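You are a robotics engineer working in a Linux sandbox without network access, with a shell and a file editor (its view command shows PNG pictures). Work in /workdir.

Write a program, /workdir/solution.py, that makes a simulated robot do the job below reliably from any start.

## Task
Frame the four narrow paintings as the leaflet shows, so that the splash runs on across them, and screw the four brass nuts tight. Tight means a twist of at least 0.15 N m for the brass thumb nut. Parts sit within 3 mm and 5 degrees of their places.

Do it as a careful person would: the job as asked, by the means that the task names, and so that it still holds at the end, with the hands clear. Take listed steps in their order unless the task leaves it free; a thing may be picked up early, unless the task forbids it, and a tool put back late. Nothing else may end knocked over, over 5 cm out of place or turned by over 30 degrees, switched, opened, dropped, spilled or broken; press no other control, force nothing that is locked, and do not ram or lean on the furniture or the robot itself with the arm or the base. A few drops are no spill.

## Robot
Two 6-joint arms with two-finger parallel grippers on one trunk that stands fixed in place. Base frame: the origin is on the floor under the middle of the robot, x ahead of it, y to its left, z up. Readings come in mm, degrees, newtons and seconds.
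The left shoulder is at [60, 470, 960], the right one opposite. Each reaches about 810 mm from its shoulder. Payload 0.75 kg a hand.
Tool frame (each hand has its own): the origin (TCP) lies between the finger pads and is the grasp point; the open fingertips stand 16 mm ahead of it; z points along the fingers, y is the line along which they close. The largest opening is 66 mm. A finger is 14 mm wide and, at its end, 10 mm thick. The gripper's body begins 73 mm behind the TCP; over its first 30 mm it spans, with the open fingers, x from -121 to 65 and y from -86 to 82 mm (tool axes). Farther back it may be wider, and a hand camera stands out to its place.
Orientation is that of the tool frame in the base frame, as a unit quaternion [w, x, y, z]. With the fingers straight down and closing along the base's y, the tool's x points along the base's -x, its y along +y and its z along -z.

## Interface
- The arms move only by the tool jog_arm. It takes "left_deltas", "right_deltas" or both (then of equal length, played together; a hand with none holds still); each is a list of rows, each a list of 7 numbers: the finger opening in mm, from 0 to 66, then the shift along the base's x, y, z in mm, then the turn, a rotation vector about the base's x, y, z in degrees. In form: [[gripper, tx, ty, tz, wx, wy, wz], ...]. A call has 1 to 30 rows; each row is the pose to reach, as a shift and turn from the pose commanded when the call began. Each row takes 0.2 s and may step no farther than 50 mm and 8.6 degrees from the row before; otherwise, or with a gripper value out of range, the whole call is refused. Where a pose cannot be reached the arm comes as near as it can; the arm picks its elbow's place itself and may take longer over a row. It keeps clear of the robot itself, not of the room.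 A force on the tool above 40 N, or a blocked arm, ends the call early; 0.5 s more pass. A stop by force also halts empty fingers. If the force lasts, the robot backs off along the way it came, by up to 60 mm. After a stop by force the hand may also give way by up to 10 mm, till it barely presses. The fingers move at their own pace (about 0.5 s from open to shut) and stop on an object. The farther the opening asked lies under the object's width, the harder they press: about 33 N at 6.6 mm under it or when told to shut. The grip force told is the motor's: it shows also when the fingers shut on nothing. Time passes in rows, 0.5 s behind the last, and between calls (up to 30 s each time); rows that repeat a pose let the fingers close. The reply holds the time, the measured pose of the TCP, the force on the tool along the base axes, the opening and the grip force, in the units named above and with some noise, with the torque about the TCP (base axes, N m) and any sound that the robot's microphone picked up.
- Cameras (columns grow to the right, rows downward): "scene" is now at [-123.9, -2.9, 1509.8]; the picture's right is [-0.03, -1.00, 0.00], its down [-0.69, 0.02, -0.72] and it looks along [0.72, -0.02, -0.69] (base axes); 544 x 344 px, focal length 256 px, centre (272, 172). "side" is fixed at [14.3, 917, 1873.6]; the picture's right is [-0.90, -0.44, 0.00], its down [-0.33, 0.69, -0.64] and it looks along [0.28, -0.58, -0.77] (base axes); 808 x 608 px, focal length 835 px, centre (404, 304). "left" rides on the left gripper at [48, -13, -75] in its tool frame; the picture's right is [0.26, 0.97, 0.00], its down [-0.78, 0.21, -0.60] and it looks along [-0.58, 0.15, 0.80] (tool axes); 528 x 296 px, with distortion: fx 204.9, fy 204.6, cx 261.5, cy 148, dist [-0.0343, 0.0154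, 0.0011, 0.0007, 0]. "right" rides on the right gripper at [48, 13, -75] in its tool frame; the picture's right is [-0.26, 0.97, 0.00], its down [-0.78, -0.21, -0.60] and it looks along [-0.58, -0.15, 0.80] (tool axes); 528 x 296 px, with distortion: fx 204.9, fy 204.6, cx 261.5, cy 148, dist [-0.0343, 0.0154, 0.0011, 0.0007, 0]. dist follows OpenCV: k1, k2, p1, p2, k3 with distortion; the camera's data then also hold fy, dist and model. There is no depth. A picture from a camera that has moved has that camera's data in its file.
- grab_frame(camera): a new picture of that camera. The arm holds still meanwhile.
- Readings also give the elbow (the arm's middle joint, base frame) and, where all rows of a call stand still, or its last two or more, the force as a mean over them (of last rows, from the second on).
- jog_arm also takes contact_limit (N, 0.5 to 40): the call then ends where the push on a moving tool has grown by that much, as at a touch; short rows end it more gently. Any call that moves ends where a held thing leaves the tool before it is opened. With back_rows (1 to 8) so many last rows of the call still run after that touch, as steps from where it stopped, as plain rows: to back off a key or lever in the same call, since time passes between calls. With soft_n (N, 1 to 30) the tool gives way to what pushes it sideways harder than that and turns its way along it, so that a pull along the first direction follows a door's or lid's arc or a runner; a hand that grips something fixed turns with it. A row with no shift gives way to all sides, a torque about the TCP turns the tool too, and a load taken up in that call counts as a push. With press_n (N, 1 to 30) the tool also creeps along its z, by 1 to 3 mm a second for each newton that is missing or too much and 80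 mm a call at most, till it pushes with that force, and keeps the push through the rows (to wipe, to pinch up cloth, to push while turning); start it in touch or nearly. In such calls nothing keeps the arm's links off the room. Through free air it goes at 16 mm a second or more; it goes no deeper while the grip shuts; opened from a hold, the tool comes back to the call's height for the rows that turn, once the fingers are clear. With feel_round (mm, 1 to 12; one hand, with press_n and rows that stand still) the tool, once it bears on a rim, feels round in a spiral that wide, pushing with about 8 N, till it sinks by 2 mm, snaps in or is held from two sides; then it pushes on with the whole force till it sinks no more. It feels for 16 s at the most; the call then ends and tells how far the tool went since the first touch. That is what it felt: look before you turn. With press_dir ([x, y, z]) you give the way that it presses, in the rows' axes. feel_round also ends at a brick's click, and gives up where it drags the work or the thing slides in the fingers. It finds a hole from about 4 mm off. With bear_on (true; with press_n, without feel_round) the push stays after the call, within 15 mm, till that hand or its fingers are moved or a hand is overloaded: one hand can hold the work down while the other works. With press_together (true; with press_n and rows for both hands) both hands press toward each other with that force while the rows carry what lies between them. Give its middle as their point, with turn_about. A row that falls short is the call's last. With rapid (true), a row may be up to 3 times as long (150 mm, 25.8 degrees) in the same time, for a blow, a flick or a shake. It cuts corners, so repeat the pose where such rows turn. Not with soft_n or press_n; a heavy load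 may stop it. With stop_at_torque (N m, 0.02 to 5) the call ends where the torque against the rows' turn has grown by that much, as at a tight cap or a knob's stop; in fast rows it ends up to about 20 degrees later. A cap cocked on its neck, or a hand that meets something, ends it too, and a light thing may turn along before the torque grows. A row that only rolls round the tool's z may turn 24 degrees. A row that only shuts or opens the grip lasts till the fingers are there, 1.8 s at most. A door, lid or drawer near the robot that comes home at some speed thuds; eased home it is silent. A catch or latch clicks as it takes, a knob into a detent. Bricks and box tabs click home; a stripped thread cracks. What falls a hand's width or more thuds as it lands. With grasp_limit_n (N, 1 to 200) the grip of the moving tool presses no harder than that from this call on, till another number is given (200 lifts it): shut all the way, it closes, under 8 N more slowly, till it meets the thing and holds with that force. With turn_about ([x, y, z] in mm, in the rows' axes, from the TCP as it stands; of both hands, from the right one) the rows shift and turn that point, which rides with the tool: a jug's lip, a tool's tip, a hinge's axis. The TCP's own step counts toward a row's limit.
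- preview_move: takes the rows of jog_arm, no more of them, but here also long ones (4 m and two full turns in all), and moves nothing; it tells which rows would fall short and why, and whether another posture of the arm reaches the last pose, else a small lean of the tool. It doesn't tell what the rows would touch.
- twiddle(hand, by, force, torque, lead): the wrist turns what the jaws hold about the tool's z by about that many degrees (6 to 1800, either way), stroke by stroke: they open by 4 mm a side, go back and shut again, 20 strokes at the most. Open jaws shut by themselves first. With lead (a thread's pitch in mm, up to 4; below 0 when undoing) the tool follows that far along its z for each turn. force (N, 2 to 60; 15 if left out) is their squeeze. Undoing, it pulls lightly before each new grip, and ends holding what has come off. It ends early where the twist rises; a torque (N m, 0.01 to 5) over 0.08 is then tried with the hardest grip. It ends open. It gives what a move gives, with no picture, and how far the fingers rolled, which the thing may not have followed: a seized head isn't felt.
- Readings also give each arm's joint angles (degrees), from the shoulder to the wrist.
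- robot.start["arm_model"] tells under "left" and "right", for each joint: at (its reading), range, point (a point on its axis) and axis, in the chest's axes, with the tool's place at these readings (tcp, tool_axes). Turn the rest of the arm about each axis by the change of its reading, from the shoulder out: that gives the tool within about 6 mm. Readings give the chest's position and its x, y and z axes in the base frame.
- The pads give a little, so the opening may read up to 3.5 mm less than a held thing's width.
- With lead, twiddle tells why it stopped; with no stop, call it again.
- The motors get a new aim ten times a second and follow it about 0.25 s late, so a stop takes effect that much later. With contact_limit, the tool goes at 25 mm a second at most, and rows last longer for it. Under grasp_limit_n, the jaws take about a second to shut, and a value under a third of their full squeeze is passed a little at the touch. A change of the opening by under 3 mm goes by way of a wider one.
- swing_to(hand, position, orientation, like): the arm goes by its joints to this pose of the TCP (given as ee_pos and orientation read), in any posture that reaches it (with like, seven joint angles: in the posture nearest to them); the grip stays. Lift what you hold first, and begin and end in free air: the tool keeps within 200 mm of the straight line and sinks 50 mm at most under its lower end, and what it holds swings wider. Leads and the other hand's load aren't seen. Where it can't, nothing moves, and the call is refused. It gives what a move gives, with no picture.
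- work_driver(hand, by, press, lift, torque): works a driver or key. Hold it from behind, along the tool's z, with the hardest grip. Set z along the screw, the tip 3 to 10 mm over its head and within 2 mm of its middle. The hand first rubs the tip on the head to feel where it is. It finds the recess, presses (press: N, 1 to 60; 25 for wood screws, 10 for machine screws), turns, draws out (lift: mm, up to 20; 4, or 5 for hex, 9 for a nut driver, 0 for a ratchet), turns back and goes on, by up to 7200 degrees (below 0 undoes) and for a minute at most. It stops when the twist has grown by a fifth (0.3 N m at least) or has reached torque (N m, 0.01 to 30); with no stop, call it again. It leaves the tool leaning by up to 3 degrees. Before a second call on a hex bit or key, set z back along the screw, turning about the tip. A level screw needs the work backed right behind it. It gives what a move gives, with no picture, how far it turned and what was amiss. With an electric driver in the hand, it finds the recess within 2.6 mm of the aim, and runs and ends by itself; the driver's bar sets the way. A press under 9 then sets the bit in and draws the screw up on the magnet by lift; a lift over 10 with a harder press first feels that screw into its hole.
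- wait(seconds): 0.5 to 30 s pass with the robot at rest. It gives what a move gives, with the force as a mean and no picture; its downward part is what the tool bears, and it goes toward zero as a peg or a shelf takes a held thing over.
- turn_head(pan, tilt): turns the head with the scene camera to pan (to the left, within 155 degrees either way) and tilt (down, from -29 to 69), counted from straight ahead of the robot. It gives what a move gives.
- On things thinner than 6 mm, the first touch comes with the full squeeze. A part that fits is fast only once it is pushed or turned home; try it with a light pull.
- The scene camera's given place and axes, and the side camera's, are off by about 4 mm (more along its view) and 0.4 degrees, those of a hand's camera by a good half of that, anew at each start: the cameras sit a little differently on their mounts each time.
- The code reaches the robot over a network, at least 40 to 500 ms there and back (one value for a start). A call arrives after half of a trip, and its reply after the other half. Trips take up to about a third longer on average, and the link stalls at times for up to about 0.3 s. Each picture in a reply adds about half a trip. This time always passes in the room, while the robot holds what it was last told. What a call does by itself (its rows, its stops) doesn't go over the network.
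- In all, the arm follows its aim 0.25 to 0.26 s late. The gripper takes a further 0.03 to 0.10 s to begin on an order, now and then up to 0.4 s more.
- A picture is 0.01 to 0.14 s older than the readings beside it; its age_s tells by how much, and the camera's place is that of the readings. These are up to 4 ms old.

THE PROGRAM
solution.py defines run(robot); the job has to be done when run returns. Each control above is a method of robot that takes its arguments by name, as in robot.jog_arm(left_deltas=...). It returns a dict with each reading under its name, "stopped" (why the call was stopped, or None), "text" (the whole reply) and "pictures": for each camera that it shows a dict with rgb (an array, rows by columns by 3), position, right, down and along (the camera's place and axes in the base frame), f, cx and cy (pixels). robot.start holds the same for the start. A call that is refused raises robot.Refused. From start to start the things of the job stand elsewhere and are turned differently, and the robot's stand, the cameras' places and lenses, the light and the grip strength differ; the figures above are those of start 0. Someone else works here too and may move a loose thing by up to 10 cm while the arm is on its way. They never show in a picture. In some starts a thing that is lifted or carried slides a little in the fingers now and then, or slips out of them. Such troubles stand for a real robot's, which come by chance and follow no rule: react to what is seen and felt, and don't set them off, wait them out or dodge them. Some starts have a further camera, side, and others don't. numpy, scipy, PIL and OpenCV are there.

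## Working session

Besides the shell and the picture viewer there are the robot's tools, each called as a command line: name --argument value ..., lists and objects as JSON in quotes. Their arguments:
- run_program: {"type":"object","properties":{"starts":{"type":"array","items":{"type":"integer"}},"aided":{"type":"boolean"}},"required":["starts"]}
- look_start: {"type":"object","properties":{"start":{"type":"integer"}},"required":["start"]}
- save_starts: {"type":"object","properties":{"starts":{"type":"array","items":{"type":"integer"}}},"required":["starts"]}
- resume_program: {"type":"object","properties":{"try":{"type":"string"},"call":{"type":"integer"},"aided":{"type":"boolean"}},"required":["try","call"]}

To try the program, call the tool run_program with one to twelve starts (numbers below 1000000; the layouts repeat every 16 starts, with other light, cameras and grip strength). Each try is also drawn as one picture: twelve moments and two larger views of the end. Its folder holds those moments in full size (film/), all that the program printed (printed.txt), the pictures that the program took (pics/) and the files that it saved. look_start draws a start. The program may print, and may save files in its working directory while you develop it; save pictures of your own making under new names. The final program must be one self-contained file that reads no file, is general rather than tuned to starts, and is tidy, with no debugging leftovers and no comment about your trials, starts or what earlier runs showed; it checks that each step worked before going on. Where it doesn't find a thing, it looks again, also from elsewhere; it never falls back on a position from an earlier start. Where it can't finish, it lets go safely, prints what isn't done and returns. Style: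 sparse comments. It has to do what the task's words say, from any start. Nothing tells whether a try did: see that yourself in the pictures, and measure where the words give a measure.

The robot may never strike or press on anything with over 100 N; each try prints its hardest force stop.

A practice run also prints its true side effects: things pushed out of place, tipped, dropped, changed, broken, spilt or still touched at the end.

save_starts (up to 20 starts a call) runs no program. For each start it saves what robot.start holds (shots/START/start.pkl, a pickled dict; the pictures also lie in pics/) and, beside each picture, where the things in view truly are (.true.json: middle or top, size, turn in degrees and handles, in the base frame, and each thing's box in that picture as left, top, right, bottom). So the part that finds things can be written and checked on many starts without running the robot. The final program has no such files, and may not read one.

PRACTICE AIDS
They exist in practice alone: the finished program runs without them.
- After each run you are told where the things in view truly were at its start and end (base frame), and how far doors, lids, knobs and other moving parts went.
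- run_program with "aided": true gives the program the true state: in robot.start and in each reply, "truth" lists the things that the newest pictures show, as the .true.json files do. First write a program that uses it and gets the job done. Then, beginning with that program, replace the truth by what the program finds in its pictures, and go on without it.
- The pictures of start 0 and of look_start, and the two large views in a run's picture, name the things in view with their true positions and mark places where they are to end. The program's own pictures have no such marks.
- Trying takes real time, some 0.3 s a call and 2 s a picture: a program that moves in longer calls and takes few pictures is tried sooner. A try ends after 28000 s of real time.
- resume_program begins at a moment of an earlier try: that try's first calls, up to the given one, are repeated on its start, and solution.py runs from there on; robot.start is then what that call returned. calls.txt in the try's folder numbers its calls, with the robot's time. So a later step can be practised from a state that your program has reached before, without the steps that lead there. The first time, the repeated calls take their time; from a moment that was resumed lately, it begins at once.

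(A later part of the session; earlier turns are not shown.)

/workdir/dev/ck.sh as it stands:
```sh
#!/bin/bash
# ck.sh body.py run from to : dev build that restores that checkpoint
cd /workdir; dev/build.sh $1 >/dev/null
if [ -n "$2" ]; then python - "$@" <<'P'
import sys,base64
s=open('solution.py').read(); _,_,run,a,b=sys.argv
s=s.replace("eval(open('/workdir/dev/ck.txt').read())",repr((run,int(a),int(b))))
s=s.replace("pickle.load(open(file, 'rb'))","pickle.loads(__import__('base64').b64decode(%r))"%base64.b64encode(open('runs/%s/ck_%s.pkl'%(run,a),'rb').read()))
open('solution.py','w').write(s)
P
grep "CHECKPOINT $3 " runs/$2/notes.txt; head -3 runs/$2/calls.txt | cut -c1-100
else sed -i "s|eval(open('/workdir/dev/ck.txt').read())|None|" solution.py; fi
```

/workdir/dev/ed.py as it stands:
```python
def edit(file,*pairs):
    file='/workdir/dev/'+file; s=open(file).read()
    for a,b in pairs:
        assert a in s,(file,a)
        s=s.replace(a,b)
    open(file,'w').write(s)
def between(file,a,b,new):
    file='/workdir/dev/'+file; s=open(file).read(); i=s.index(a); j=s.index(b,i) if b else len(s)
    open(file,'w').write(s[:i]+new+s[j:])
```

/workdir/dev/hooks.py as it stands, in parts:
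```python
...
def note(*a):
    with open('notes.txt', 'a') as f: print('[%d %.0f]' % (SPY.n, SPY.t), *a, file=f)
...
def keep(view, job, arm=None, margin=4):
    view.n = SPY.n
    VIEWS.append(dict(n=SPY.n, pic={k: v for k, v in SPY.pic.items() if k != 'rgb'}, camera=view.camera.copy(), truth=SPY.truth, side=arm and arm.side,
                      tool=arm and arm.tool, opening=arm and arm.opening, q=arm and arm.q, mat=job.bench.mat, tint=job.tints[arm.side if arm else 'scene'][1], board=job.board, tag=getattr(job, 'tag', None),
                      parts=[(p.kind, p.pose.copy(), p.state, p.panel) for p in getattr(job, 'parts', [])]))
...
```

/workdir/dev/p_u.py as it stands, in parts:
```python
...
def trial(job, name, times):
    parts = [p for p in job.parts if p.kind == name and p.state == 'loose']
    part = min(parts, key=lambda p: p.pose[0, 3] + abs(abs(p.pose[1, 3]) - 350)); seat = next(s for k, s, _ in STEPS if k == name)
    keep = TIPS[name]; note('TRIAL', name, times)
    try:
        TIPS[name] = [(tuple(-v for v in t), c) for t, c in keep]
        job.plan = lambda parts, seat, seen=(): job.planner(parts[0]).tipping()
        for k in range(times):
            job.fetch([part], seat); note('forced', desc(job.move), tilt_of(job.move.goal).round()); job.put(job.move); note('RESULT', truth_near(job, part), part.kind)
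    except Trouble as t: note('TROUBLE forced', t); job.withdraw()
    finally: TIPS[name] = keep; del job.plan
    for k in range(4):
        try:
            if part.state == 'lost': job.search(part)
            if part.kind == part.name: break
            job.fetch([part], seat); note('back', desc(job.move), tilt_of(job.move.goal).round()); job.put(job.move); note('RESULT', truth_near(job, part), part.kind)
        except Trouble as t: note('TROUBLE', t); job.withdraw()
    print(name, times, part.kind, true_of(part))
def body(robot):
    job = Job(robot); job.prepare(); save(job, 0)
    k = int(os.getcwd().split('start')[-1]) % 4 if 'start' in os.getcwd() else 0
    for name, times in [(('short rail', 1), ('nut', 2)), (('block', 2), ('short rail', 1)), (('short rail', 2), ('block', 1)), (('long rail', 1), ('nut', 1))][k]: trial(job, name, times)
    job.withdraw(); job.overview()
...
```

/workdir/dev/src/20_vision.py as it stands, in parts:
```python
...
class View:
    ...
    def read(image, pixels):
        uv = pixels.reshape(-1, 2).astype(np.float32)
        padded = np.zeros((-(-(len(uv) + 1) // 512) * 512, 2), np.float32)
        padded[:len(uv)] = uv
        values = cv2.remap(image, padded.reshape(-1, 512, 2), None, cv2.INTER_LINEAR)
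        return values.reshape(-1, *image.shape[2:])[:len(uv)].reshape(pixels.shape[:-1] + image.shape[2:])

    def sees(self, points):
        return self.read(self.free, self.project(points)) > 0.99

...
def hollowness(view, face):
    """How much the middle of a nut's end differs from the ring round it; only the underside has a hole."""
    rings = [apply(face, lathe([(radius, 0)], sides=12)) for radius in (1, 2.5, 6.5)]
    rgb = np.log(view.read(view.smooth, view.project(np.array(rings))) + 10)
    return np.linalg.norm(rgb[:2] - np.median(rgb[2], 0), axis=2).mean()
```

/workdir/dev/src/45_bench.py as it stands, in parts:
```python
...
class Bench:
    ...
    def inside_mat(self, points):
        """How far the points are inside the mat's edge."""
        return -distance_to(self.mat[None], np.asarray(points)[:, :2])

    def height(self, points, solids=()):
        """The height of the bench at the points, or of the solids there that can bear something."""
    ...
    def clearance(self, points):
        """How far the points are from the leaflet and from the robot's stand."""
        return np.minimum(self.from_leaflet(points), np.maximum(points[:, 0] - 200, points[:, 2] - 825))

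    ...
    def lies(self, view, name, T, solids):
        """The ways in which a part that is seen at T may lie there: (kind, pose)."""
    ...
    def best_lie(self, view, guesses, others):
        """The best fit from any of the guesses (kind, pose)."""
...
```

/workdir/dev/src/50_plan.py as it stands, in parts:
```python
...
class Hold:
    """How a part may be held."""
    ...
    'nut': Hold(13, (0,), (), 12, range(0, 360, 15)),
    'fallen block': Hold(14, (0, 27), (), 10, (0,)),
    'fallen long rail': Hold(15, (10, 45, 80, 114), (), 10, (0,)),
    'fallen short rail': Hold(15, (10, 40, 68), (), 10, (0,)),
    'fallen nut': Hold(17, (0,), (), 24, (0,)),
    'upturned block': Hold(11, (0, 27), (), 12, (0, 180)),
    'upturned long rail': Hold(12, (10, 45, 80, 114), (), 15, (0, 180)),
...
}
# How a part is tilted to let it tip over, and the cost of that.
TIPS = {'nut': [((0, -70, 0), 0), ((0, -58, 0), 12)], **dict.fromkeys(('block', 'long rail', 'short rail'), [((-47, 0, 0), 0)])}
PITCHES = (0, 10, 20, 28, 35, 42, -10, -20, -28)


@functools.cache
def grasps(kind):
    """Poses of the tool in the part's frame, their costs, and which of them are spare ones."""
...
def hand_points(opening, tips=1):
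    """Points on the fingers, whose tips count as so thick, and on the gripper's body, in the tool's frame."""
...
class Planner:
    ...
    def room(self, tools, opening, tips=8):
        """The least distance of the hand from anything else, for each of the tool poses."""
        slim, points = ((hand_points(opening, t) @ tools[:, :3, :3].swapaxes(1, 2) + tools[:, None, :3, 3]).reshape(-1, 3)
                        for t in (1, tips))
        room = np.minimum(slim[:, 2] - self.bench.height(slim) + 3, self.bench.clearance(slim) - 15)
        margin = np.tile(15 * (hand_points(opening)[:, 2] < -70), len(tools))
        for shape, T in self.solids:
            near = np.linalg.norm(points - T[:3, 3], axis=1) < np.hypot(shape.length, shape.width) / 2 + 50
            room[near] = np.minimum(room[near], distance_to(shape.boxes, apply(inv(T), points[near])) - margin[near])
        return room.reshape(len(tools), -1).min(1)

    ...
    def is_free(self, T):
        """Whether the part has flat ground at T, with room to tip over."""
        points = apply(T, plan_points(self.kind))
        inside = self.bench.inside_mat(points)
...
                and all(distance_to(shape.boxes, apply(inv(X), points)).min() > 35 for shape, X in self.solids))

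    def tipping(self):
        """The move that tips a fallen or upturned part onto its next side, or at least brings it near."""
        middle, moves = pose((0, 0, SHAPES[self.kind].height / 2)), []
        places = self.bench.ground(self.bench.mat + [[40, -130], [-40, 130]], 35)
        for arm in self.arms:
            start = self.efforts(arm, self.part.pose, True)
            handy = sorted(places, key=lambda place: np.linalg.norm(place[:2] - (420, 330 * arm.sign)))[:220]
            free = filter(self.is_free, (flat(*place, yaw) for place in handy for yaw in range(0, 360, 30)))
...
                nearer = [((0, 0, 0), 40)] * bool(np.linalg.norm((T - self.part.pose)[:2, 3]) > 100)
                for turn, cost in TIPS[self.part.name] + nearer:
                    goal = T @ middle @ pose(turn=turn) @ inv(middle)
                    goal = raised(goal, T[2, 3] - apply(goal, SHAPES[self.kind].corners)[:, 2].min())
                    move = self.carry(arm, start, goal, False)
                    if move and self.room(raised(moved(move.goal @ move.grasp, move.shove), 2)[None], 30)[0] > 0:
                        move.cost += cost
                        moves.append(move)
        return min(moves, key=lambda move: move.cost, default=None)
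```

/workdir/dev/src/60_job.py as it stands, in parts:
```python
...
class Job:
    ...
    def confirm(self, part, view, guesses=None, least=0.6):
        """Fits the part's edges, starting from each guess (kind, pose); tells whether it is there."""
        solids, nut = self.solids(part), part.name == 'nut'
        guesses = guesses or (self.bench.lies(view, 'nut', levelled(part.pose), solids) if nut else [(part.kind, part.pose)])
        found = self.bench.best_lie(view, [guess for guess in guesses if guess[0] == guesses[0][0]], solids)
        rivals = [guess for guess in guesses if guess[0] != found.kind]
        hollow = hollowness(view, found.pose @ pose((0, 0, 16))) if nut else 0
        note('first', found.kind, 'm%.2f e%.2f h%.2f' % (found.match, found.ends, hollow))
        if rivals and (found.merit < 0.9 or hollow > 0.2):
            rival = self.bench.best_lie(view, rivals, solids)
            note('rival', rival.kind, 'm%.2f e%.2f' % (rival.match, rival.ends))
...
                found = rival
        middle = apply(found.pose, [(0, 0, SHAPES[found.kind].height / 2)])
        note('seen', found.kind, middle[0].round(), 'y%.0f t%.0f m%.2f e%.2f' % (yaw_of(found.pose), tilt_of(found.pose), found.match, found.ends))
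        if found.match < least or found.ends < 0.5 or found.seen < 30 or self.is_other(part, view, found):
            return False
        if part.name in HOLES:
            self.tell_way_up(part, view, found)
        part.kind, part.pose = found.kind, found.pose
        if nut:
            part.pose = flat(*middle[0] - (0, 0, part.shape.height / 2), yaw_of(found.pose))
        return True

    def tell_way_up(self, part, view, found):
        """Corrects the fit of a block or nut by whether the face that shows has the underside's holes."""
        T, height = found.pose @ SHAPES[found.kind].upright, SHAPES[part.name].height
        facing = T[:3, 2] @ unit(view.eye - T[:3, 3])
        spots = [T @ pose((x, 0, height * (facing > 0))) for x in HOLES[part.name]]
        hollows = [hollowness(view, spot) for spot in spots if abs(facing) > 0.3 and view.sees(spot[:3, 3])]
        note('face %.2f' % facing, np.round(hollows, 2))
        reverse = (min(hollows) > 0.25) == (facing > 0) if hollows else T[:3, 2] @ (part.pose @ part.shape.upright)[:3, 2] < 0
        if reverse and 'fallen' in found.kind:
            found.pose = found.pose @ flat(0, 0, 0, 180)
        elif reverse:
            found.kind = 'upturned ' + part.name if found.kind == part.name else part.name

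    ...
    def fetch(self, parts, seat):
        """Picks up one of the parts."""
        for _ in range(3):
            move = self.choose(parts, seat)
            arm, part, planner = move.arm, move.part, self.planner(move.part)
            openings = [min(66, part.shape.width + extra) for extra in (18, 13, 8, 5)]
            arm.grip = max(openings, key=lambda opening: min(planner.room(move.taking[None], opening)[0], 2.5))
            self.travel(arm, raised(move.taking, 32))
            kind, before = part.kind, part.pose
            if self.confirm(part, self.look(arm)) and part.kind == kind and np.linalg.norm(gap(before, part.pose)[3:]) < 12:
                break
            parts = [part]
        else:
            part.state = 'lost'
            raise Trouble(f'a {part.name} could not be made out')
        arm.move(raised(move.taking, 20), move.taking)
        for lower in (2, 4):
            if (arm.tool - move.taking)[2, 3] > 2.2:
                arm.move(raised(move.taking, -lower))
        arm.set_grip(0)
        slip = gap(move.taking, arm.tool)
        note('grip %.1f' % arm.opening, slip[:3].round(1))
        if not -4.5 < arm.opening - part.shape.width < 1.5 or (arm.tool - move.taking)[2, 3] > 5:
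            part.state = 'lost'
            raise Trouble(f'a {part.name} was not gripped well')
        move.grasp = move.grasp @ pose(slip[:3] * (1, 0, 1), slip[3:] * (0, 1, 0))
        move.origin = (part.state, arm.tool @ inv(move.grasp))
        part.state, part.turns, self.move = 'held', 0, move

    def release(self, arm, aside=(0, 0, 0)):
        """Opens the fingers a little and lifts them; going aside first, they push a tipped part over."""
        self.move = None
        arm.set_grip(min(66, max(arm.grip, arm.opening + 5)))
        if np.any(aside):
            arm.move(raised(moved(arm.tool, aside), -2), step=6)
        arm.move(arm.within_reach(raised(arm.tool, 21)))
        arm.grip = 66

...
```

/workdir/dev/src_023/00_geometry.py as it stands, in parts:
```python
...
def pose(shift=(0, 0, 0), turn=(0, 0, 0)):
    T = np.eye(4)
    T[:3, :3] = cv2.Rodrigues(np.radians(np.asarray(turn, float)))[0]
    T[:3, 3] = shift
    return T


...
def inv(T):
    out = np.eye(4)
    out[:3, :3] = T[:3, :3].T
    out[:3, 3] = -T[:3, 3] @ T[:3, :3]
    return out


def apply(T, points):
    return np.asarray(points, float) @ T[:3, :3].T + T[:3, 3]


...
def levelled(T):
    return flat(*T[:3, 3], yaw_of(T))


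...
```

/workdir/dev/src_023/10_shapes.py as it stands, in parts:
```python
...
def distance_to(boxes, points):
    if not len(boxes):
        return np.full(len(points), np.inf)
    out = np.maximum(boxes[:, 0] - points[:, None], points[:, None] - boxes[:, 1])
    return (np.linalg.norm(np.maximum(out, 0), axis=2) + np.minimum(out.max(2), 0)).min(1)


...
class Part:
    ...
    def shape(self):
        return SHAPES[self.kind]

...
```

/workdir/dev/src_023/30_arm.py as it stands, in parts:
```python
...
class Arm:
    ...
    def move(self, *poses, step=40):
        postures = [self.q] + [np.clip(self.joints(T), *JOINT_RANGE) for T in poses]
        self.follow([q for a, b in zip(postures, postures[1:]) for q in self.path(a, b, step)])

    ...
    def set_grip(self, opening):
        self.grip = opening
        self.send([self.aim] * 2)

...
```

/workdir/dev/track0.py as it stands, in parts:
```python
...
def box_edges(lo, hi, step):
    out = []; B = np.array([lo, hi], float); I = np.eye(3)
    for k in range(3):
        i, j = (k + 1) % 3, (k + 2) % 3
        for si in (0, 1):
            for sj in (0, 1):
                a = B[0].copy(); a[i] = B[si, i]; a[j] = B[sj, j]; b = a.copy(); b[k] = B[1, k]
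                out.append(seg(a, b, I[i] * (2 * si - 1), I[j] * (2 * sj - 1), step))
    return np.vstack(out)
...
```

View /workdir/pics/m.png

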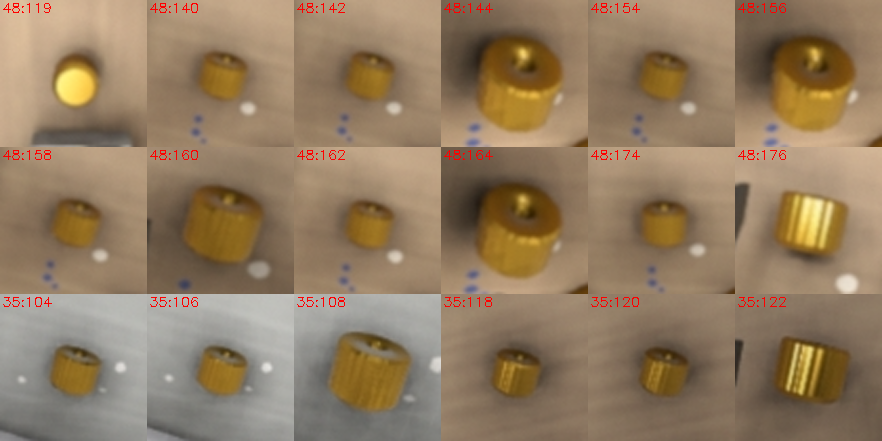

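```bash
cd /workdir; python - <<'E'
exec(open('dev/ed.py').read())
between('src/60_job.py','        guesses = guesses or (self.bench.lies','        middle = apply(found.pose, [(0, 0','''        guesses = guesses or (self.bench.lies(view, 'nut', levelled(part.pose), solids) if nut else [(part.kind, part.pose)])
        rivals = [guess for guess in guesses if guess[0] != part.kind]
        found = self.bench.best_lie(view, [guess for guess in guesses if guess[0] == part.kind] or guesses, solids)
        hollow = hollowness(view, found.pose @ pose((0, 0, 16))) if found.kind == 'nut' else 0
        note('first', found.kind, 'm%.2f e%.2f h%.2f' % (found.match, found.ends, hollow))
        if rivals and (found.match < least or part.state != 'loose' and (found.merit < 0.9 or hollow > 0.2)):
            rival = self.bench.best_lie(view, rivals, solids)
            note('rival', rival.kind, 'm%.2f e%.2f' % (rival.match, rival.ends))
            if rival.merit > found.merit + 0.09 and (rival.merit > 0.8 or found.match < least):
                found = rival
''')
between('src/60_job.py','        hollows = [hollowness','        if reverse and','''        hollows = [hollowness(view, spot) for spot in spots if abs(facing) > 0.25 and view.sees(spot[:3, 3])]
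        note('face %.2f' % facing, np.round(hollows, 2))
        if hollows and (min(hollows) > 0.28 or min(hollows) < 0.16 and abs(facing) > 0.5):
            reverse = (min(hollows) > 0.28) == (facing > 0)
        else:
            reverse = T[:3, 2] @ (part.pose @ part.shape.upright)[:3, 2] < -0.5
''')
edit('src/60_job.py',
("            if (arm.tool - move.taking)[2, 3] > 2.2:\n","            if (arm.tool - move.taking)[2, 3] > 2.2 and arm.reply[arm.side + '_contact_force'][2] < 12:\n"),
("arm.set_grip(min(66, max(arm.grip, arm.opening + 5)))","arm.set_grip(min(66, max(arm.grip, arm.opening + (3.2 if np.any(aside) else 5))))"))
edit('src/50_plan.py',
("'fallen long rail': Hold(15,","'fallen long rail': Hold(9,"),("'fallen short rail': Hold(15,","'fallen short rail': Hold(9,"),
("'fallen block': Hold(14,","'fallen block': Hold(12,"),("'upturned block': Hold(11,","'upturned block': Hold(8,"),
("""# How a part is tilted to let it tip over, and the cost of that.
TIPS = {'nut': [((0, -70, 0), 0), ((0, -58, 0), 12)], **dict.fromkeys(('block', 'long rail', 'short rail'), [((-47, 0, 0), 0)])}
""",""),
("""@functools.cache
def grasps(""",'''def tilts(part):
    """The turns, with their costs, that take a part past its balance so that it tips onto its next side."""
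    if part.name == 'nut':
        return [((0, -70, 0), 0), ((0, -58, 0), 12)]
    return [((-55, 0, 0), 0), ((-52, 0, 0), 15)] if part.shape.width > part.shape.height else [((-47, 0, 0), 0)]


@functools.cache
def grasps('''),
("TIPS[self.part.name] + nearer","tilts(self.part) + nearer"),
("""        room = np.minimum(slim[:, 2] - self.bench.height(slim) + 3, self.bench.clearance(slim) - 15)
        margin = np.tile(15 * (hand_points(opening)[:, 2] < -70), len(tools))
""","""        body = np.tile(hand_points(opening)[:, 2] < -70, len(tools))
        room = np.minimum(slim[:, 2] - self.bench.height(slim) + np.where(body, -1, 3), self.bench.clearance(slim) - 15)
"""),("- margin[near])","- 15 * body[near])"),
("""            for T in itertools.islice(free, 72 * np.isfinite(start[0]).any()):
""","""            for T in itertools.islice(free, 400 * np.isfinite(start[0]).any()):
"""),
("""                        moves.append(move)
        return""","""                        moves.append(move)
                if sum(move.arm is arm and move.cost < 12 for move in moves) > 9:
                    break
        return"""))
for f in ('p_u.py','p_t.py'):
    edit(f,("keep = TIPS[name];","global tilts; keep = tilts;"),("TIPS[name] = [(tuple(-v for v in t), c) for t, c in keep]","tilts = lambda part: [(tuple(-v for v in t), c) for t, c in keep(part)]"),("TIPS[name] = keep","tilts = keep"))
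edit('p_u.py',("(('block', 2), ('short rail', 1))","(('short rail', 1), ('long rail', 1))"),("(('short rail', 2), ('block', 1))","(('short rail', 2),)"),("(('long rail', 1), ('nut', 1))","(('long rail', 1), ('short rail', 1))"),("for k in range(4):","for k in range(3):"))
E
python dev/t_tip.py 2>&1 | cut -c1-150 | grep rail; python dev/t_one.py 25 48:140:nut 48:144:nut 48:158:nut 48:119:nut 35:106:nut | cut -c1-200
```

```text
35 short rail [ 353. -486.] R>(361,-634,749,-150) p0 o10 r0 c22 t52 7s R>(435,-615,747,0) p0 o10 r0 c5 t47 2s
35 short rail [ 413. -423.] R>(470,-388,755,180) p0 o40 r0 c9 t54 8s R>(430,-353,753,-149) p10 o10 r0 c5 t47 1s
35 long rail [586. -61.] R>(435,-563,749,180) p0 o114 r-10 c36 t52 4s R>(435,-562,747,180) p10 o80 r-15 c16 t47 3s
35 long rail [538. -61.] R>(435,-563,749,180) p0 o80 r-10 c29 t52 4s R>(435,-562,747,180) p10 o45 r-7 c11 t47 3s
59 short rail [ 430. -367.] R>(589,-477,749,150) p0 o10 r0 c22 t52 6s R>(450,-457,747,29) p0 o10 r0 c5 t47 1s
59 short rail [ 426. -271.] R>(487,-208,755,59) p0 o10 r0 c22 t52 6s R>(485,-247,753,29) p0 o10 r0 c5 t47 0s
59 long rail [554.  95.] L>(449,397,755,150) p10 o114 r0 c26 t52 4s L>(551,661,747,0) p10 o80 r0 c8 t47 4s
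59 long rail [606.  95.] L>(449,397,755,150) p10 o114 r-5 c29 t52 2s L>(586,661,747,0) p10 o114 r7 c12 t47 2s
48 short rail [ 421. -366.] R>(367,-525,749,-150) p0 o10 r0 c22 t52 7s R>(406,-506,747,0) p0 o10 r0 c5 t47 1s
48 short rail [ 422. -315.] R>(441,-295,755,0) p0 o10 r0 c22 t52 8s R>(476,-296,753,0) p0 o10 r0 c5 t47 1s
48 long rail [549.  49.] L>(445,335,755,29) p10 o80 r-5 c27 t52 4s L>(581,613,747,0) p10 o114 r0 c9 t47 4s
48 long rail [599.  48.] L>(581,622,740,180) p20 o114 r-10 c49 t0 5s L>(581,613,747,0) p10 o114 r15 c14 t47 4s
40 short rail [ 426. -519.] R>(410,-468,755,180) p0 o10 r0 c7 t54 7s R>(417,-411,753,59) p10 o10 r0 c5 t47 1s
40 short rail [ 584. -374.] R>(480,-449,755,0) p0 o10 r0 c22 t52 8s R>(480,-450,753,0) p0 o10 r0 c5 t47 2s
40 long rail [ 551. -107.] R>(445,-609,749,180) p0 o45 r-10 c28 t52 5s R>(445,-608,747,180) p10 o10 r-7 c9 t47 4s
40 long rail [ 601. -106.] R>(445,-609,749,180) p0 o80 r-10 c37 t52 2s R>(445,-608,747,180) p10 o10 r-15 c15 t47 2s
48:140:nut True fallen nut [-1.  0. -1.] y0/90 t0/90 1s ['first fallen nut m0.90 e0.84 h0.00', 'rival nut m0.74 e0.66', 'face -0.31 [0.22]']
48:144:nut True fallen nut [ 1. -0. -2.] y0/90 t0/90 1s ['first fallen nut m0.91 e0.88 h0.00', 'rival nut m0.80 e0.73', 'face -0.66 [0.57]']
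48:158:nut True fallen nut [-1.  0.  0.] y4/90 t0/90 1s ['first fallen nut m0.92 e0.87 h0.00', 'face -0.34 [0.24]']
48:119:nut True fallen nut [-0.  2.  3.] y-48/-93 t0/0 2s ['first nut m0.74 e0.66 h0.06', 'rival fallen nut m0.85 e0.85', 'face 0.29 [0.31]']
35:106:nut True fallen nut [-204.   -3.    2.] y0/67 t0/0 0s ['first fallen nut m1.00 e0.99 h0.00', 'face -0.32 [0.23]']
```

```bash
cd /workdir; python - <<'E'
exec(open('dev/ed.py').read())
edit('src/50_plan.py',
("""        inside = self.bench.inside_mat(points)
        return ((inside.min() > 30 or inside.max() < -30 and inside.min() > -210) and self.bench.clearance(points).min() > 60
                and all(distance_to(shape.boxes, apply(inv(X), points)).min() > 35 for shape, X in self.solids))
""","""        inside = self.bench.inside_mat(points)
        level = inside.min() > 0 and np.median(inside) > 30 or -210 < inside.min() and inside.max() < -30
        return (level and self.bench.clearance(points).min() > 60
                and all(distance_to(shape.boxes, apply(inv(X), points)).min() > 30 for shape, X in self.solids))
"""))
E
dev/ck.sh p_u.py
```

```text
(no output)
```

run_program --starts '[52,57,58,35]' --aided true

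```text
start 52: the program ran to its end; ended at 287 s after 110 calls; force stops 0; side effects: none; picture: runs/026_start52/film.png
truly, at the start (base frame, mm): frame backboard middle [403.0, -5.0, 765.0], turned -90.0 degrees; mounting block middle [313.0, -260.0, 753.0], turned -90.0 degrees; narrow painting middle [489.0, 270.0, 754.0], turned 0.0 degrees; mounting block middle [356.0, -243.0, 753.0], turned 91.0 degrees; narrow painting middle [323.0, 270.0, 754.0], turned -180.0 degrees; mounting block middle [528.0, -244.0, 753.0], turned 65.0 degrees; narrow painting middle [654.0, 362.0, 753.0], turned 77.0 degrees; mounting block middle [482.0, -529.0, 747.0], turned -160.0 degrees; narrow painting middle [406.0, 270.0, 754.0], turned 0.0 degrees; long frame rail middle [552.0, -5.0, 758.0], turned -90.0 degrees; short frame rail middle [423.0, -368.0, 758.0], turned 0.0 degrees; long frame rail middle [602.0, -5.0, 758.0], turned -90.0 degrees; short frame rail middle [423.0, -420.0, 758.0], turned 0.0 degrees; brass thumb nut middle [566.0, 176.0, 754.0], turned 170.0 degrees; brass thumb nut middle [614.0, 244.0, 754.0], turned 31.0 degrees; brass thumb nut middle [271.0, 426.0, 754.0], turned 42.0 degrees
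truly, at the end (base frame, mm): frame backboard middle [403.0, -5.0, 765.0], turned -90.0 degrees; mounting block middle [313.0, -260.0, 753.0], turned -90.0 degrees; narrow painting middle [489.0, 270.0, 754.0], turned 0.0 degrees; mounting block middle [356.0, -243.0, 753.0], turned 91.0 degrees; narrow painting middle [323.0, 270.0, 754.0], turned -180.0 degrees; mounting block middle [528.0, -244.0, 753.0], turned 65.0 degrees; narrow painting middle [654.0, 362.0, 753.0], turned 77.0 degrees; mounting block middle [482.0, -529.0, 747.0], turned -160.0 degrees; narrow painting middle [406.0, 270.0, 754.0], turned 0.0 degrees; long frame rail middle [552.0, -5.0, 758.0], turned -90.0 degrees; short frame rail middle [378.0, -578.0, 750.0], turned 150.0 degrees; long frame rail middle [602.0, -5.0, 758.0], turned -90.0 degrees; short frame rail middle [423.0, -420.0, 758.0], turned 0.0 degrees; brass thumb nut middle [566.0, 176.0, 754.0], turned 170.0 degrees; brass thumb nut middle [614.0, 244.0, 754.0], turned 31.0 degrees; brass thumb nut middle [271.0, 426.0, 754.0], turned 42.0 degrees
short rail 1 fallen short rail [ 378 -578  750] y150 t90
nut 2 nut [271 426 754] y42 t0
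calls 110 sim 286 real 510

start 57: the program ran to its end; ended at 819 s after 194 calls; force stops 0; side effects: fr long0 on the floor; picture: runs/026_start57/film.png
truly, at the start (base frame, mm): frame backboard middle [403.0, -5.0, 765.0], turned -90.0 degrees; mounting block middle [313.0, -260.0, 753.0], turned -90.0 degrees; narrow painting middle [489.0, 270.0, 754.0], turned 0.0 degrees; mounting block middle [381.0, -260.0, 753.0], turned -90.0 degrees; narrow painting middle [323.0, 270.0, 754.0], turned -180.0 degrees; mounting block middle [512.0, -247.0, 753.0], turned 170.0 degrees; narrow painting middle [560.0, 367.0, 754.0], turned 4.0 degrees; mounting block middle [571.0, -371.0, 753.0], turned 87.0 degrees; narrow painting middle [406.0, 270.0, 754.0], turned 0.0 degrees; long frame rail middle [552.0, -5.0, 758.0], turned -90.0 degrees; short frame rail middle [423.0, -368.0, 758.0], turned 0.0 degrees; long frame rail middle [602.0, -5.0, 758.0], turned -90.0 degrees; short frame rail middle [374.0, -466.0, 757.0], turned -163.0 degrees; brass thumb nut middle [345.0, 445.0, 754.0], turned 178.0 degrees; brass thumb nut middle [423.0, 521.0, 748.0], turned -54.0 degrees; brass thumb nut middle [367.0, 394.0, 754.0], turned -45.0 degrees
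truly, at the end (base frame, mm): frame backboard middle [403.0, -5.0, 765.0], turned -90.0 degrees; mounting block middle [313.0, -260.0, 753.0], turned -90.0 degrees; narrow painting middle [489.0, 270.0, 754.0], turned 0.0 degrees; mounting block middle [381.0, -260.0, 753.0], turned -90.0 degrees; narrow painting middle [323.0, 270.0, 754.0], turned -180.0 degrees; mounting block middle [512.0, -247.0, 753.0], turned 170.0 degrees; narrow painting middle [560.0, 367.0, 754.0], turned 4.0 degrees; mounting block middle [571.0, -371.0, 753.0], turned 87.0 degrees; narrow painting middle [406.0, 270.0, 754.0], turned 0.0 degrees; long frame rail middle [394.0, 697.0, 10.0], turned -27.0 degrees; short frame rail middle [589.0, -577.0, 750.0], turned 150.0 degrees; long frame rail middle [602.0, -5.0, 758.0], turned -90.0 degrees; short frame rail middle [374.0, -466.0, 757.0], turned -163.0 degrees; brass thumb nut middle [345.0, 445.0, 754.0], turned 178.0 degrees; brass thumb nut middle [423.0, 521.0, 748.0], turned -54.0 degrees; brass thumb nut middle [367.0, 394.0, 754.0], turned -45.0 degrees
short rail 1 fallen short rail [ 589 -577  750] y150 t90
long rail 1 long rail [602  -5 758] y-90 t0
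calls 194 sim 818 real 1554

start 58: the program ran to its end; ended at 331 s after 137 calls; force stops 0; side effects: none; picture: runs/026_start58/film.png
truly, at the start (base frame, mm): frame backboard middle [403.0, -5.0, 765.0], turned -90.0 degrees; mounting block middle [313.0, -260.0, 753.0], turned -90.0 degrees; narrow painting middle [655.0, 334.0, 752.0], turned -167.0 degrees; mounting block middle [430.0, -246.0, 753.0], turned 98.0 degrees; narrow painting middle [323.0, 270.0, 754.0], turned -180.0 degrees; mounting block middle [612.0, -285.0, 753.0], turned -92.0 degrees; narrow painting middle [572.0, 270.0, 754.0], turned -180.0 degrees; mounting block middle [517.0, -260.0, 753.0], turned -90.0 degrees; narrow painting middle [442.0, 315.0, 754.0], turned -56.0 degrees; long frame rail middle [552.0, -5.0, 758.0], turned -90.0 degrees; short frame rail middle [376.0, -526.0, 752.0], turned 174.0 degrees; long frame rail middle [602.0, -5.0, 758.0], turned -90.0 degrees; short frame rail middle [475.0, -393.0, 758.0], turned 24.0 degrees; brass thumb nut middle [333.0, 529.0, 748.0], turned -80.0 degrees; brass thumb nut middle [362.0, 485.0, 748.0], turned -74.0 degrees; brass thumb nut middle [588.0, 489.0, 748.0], turned -136.0 degrees
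truly, at the end (base frame, mm): frame backboard middle [403.0, -5.0, 765.0], turned -90.0 degrees; mounting block middle [313.0, -260.0, 753.0], turned -90.0 degrees; narrow painting middle [655.0, 334.0, 752.0], turned -167.0 degrees; mounting block middle [430.0, -246.0, 753.0], turned 98.0 degrees; narrow painting middle [323.0, 270.0, 754.0], turned -180.0 degrees; mounting block middle [612.0, -285.0, 753.0], turned -92.0 degrees; narrow painting middle [572.0, 270.0, 754.0], turned -180.0 degrees; mounting block middle [517.0, -260.0, 753.0], turned -90.0 degrees; narrow painting middle [442.0, 315.0, 754.0], turned -56.0 degrees; long frame rail middle [552.0, -5.0, 758.0], turned -90.0 degrees; short frame rail middle [376.0, -526.0, 752.0], turned 174.0 degrees; long frame rail middle [602.0, -5.0, 758.0], turned -90.0 degrees; short frame rail middle [518.0, -398.0, 756.0], turned -180.0 degrees; brass thumb nut middle [333.0, 529.0, 748.0], turned -80.0 degrees; brass thumb nut middle [362.0, 485.0, 748.0], turned -74.0 degrees; brass thumb nut middle [588.0, 489.0, 748.0], turned -136.0 degrees
short rail 2 fallen short rail [ 518 -398  756] y-180 t90
calls 137 sim 331 real 601

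start 35: the program ran to its end; ended at 560 s after 135 calls; force stops 0; side effects: none; picture: runs/026_start35/film.png
truly, at the start (base frame, mm): frame backboard middle [403.0, -55.0, 765.0], turned -90.0 degrees; mounting block middle [313.0, -310.0, 753.0], turned -90.0 degrees; narrow painting middle [489.0, 220.0, 754.0], turned 0.0 degrees; mounting block middle [381.0, -310.0, 753.0], turned -90.0 degrees; narrow painting middle [323.0, 220.0, 754.0], turned -180.0 degrees; mounting block middle [449.0, -310.0, 753.0], turned -90.0 degrees; narrow painting middle [629.0, 216.0, 754.0], turned -106.0 degrees; mounting block middle [597.0, -308.0, 753.0], turned 67.0 degrees; narrow painting middle [410.0, 445.0, 752.0], turned -7.0 degrees; long frame rail middle [552.0, -55.0, 758.0], turned -90.0 degrees; short frame rail middle [423.0, -418.0, 758.0], turned 0.0 degrees; long frame rail middle [602.0, -55.0, 758.0], turned -90.0 degrees; short frame rail middle [364.0, -485.0, 758.0], turned -170.0 degrees; brass thumb nut middle [638.0, 350.0, 752.0], turned -55.0 degrees; brass thumb nut middle [548.0, 450.0, 748.0], turned 67.0 degrees; brass thumb nut middle [554.0, 360.0, 754.0], turned 154.0 degrees
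truly, at the end (base frame, mm): frame backboard middle [403.0, -55.0, 765.0], turned -90.0 degrees; mounting block middle [313.0, -310.0, 753.0], turned -90.0 degrees; narrow painting middle [489.0, 220.0, 754.0], turned 0.0 degrees; mounting block middle [381.0, -310.0, 753.0], turned -90.0 degrees; narrow painting middle [323.0, 220.0, 754.0], turned -180.0 degrees; mounting block middle [449.0, -310.0, 753.0], turned -90.0 degrees; narrow painting middle [629.0, 216.0, 754.0], turned -106.0 degrees; mounting block middle [597.0, -308.0, 753.0], turned 67.0 degrees; narrow painting middle [410.0, 445.0, 752.0], turned -7.0 degrees; long frame rail middle [512.0, -579.0, 752.0], turned 0.0 degrees; short frame rail middle [423.0, -418.0, 758.0], turned 0.0 degrees; long frame rail middle [602.0, -55.0, 758.0], turned -90.0 degrees; short frame rail middle [364.0, -485.0, 758.0], turned -170.0 degrees; brass thumb nut middle [638.0, 350.0, 752.0], turned -55.0 degrees; brass thumb nut middle [548.0, 450.0, 748.0], turned 67.0 degrees; brass thumb nut middle [554.0, 360.0, 754.0], turned 154.0 degrees
long rail 1 long rail [ 512 -579  752] y0 t0
short rail 1 fallen short rail [ 423 -418  758] y0 t0
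calls 135 sim 560 real 1495
```

```bash
cd /workdir; wc -l dev/src/*.py; ls; ls dev
```

```text
  103 dev/src/00_geometry.py
  161 dev/src/10_shapes.py
  270 dev/src/20_vision.py
   57 dev/src/25_splash.py
  210 dev/src/30_arm.py
   75 dev/src/40_calibrate.py
  124 dev/src/45_bench.py
  215 dev/src/50_plan.py
  639 dev/src/60_job.py
   14 dev/src/70_run.py
 1868 total
__pycache__
data
dev
pics
runs
shots
solution.py
start0
art.pkl
base.py
build.sh
cam.py
ck.sh
colors.py
crop2.py
crops.py
ed.py
fiterr.py
fitfinger.py
fitfric.py
hooks.py
jbase.py
keep.sh
kin.py
lg.py
lib.py
mont.py
moves.py
n.sh
p_a.py
p_b.py
p_data.py
p_f.py
p_n.py
p_t.py
p_u.py
pnp0.py
pnp3.pkl
s.sh
show.py
showg.py
showj.py
showw.py
src
src_016
src_017
src_018
src_021
src_023
t_board.py
t_ck.py
t_fr.py
t_frame.py
t_gold.py
t_held.py
t_ins.py
t_loc.py
t_local.py
t_nut.py
t_one.py
t_plan.py
t_put.py
t_rel.py
t_roll.py
t_seat.py
t_survey.py
t_sv.py
t_sv2.py
t_tip.py
tr.py
track0.py
w.sh
wbase.py
zoom.py
```

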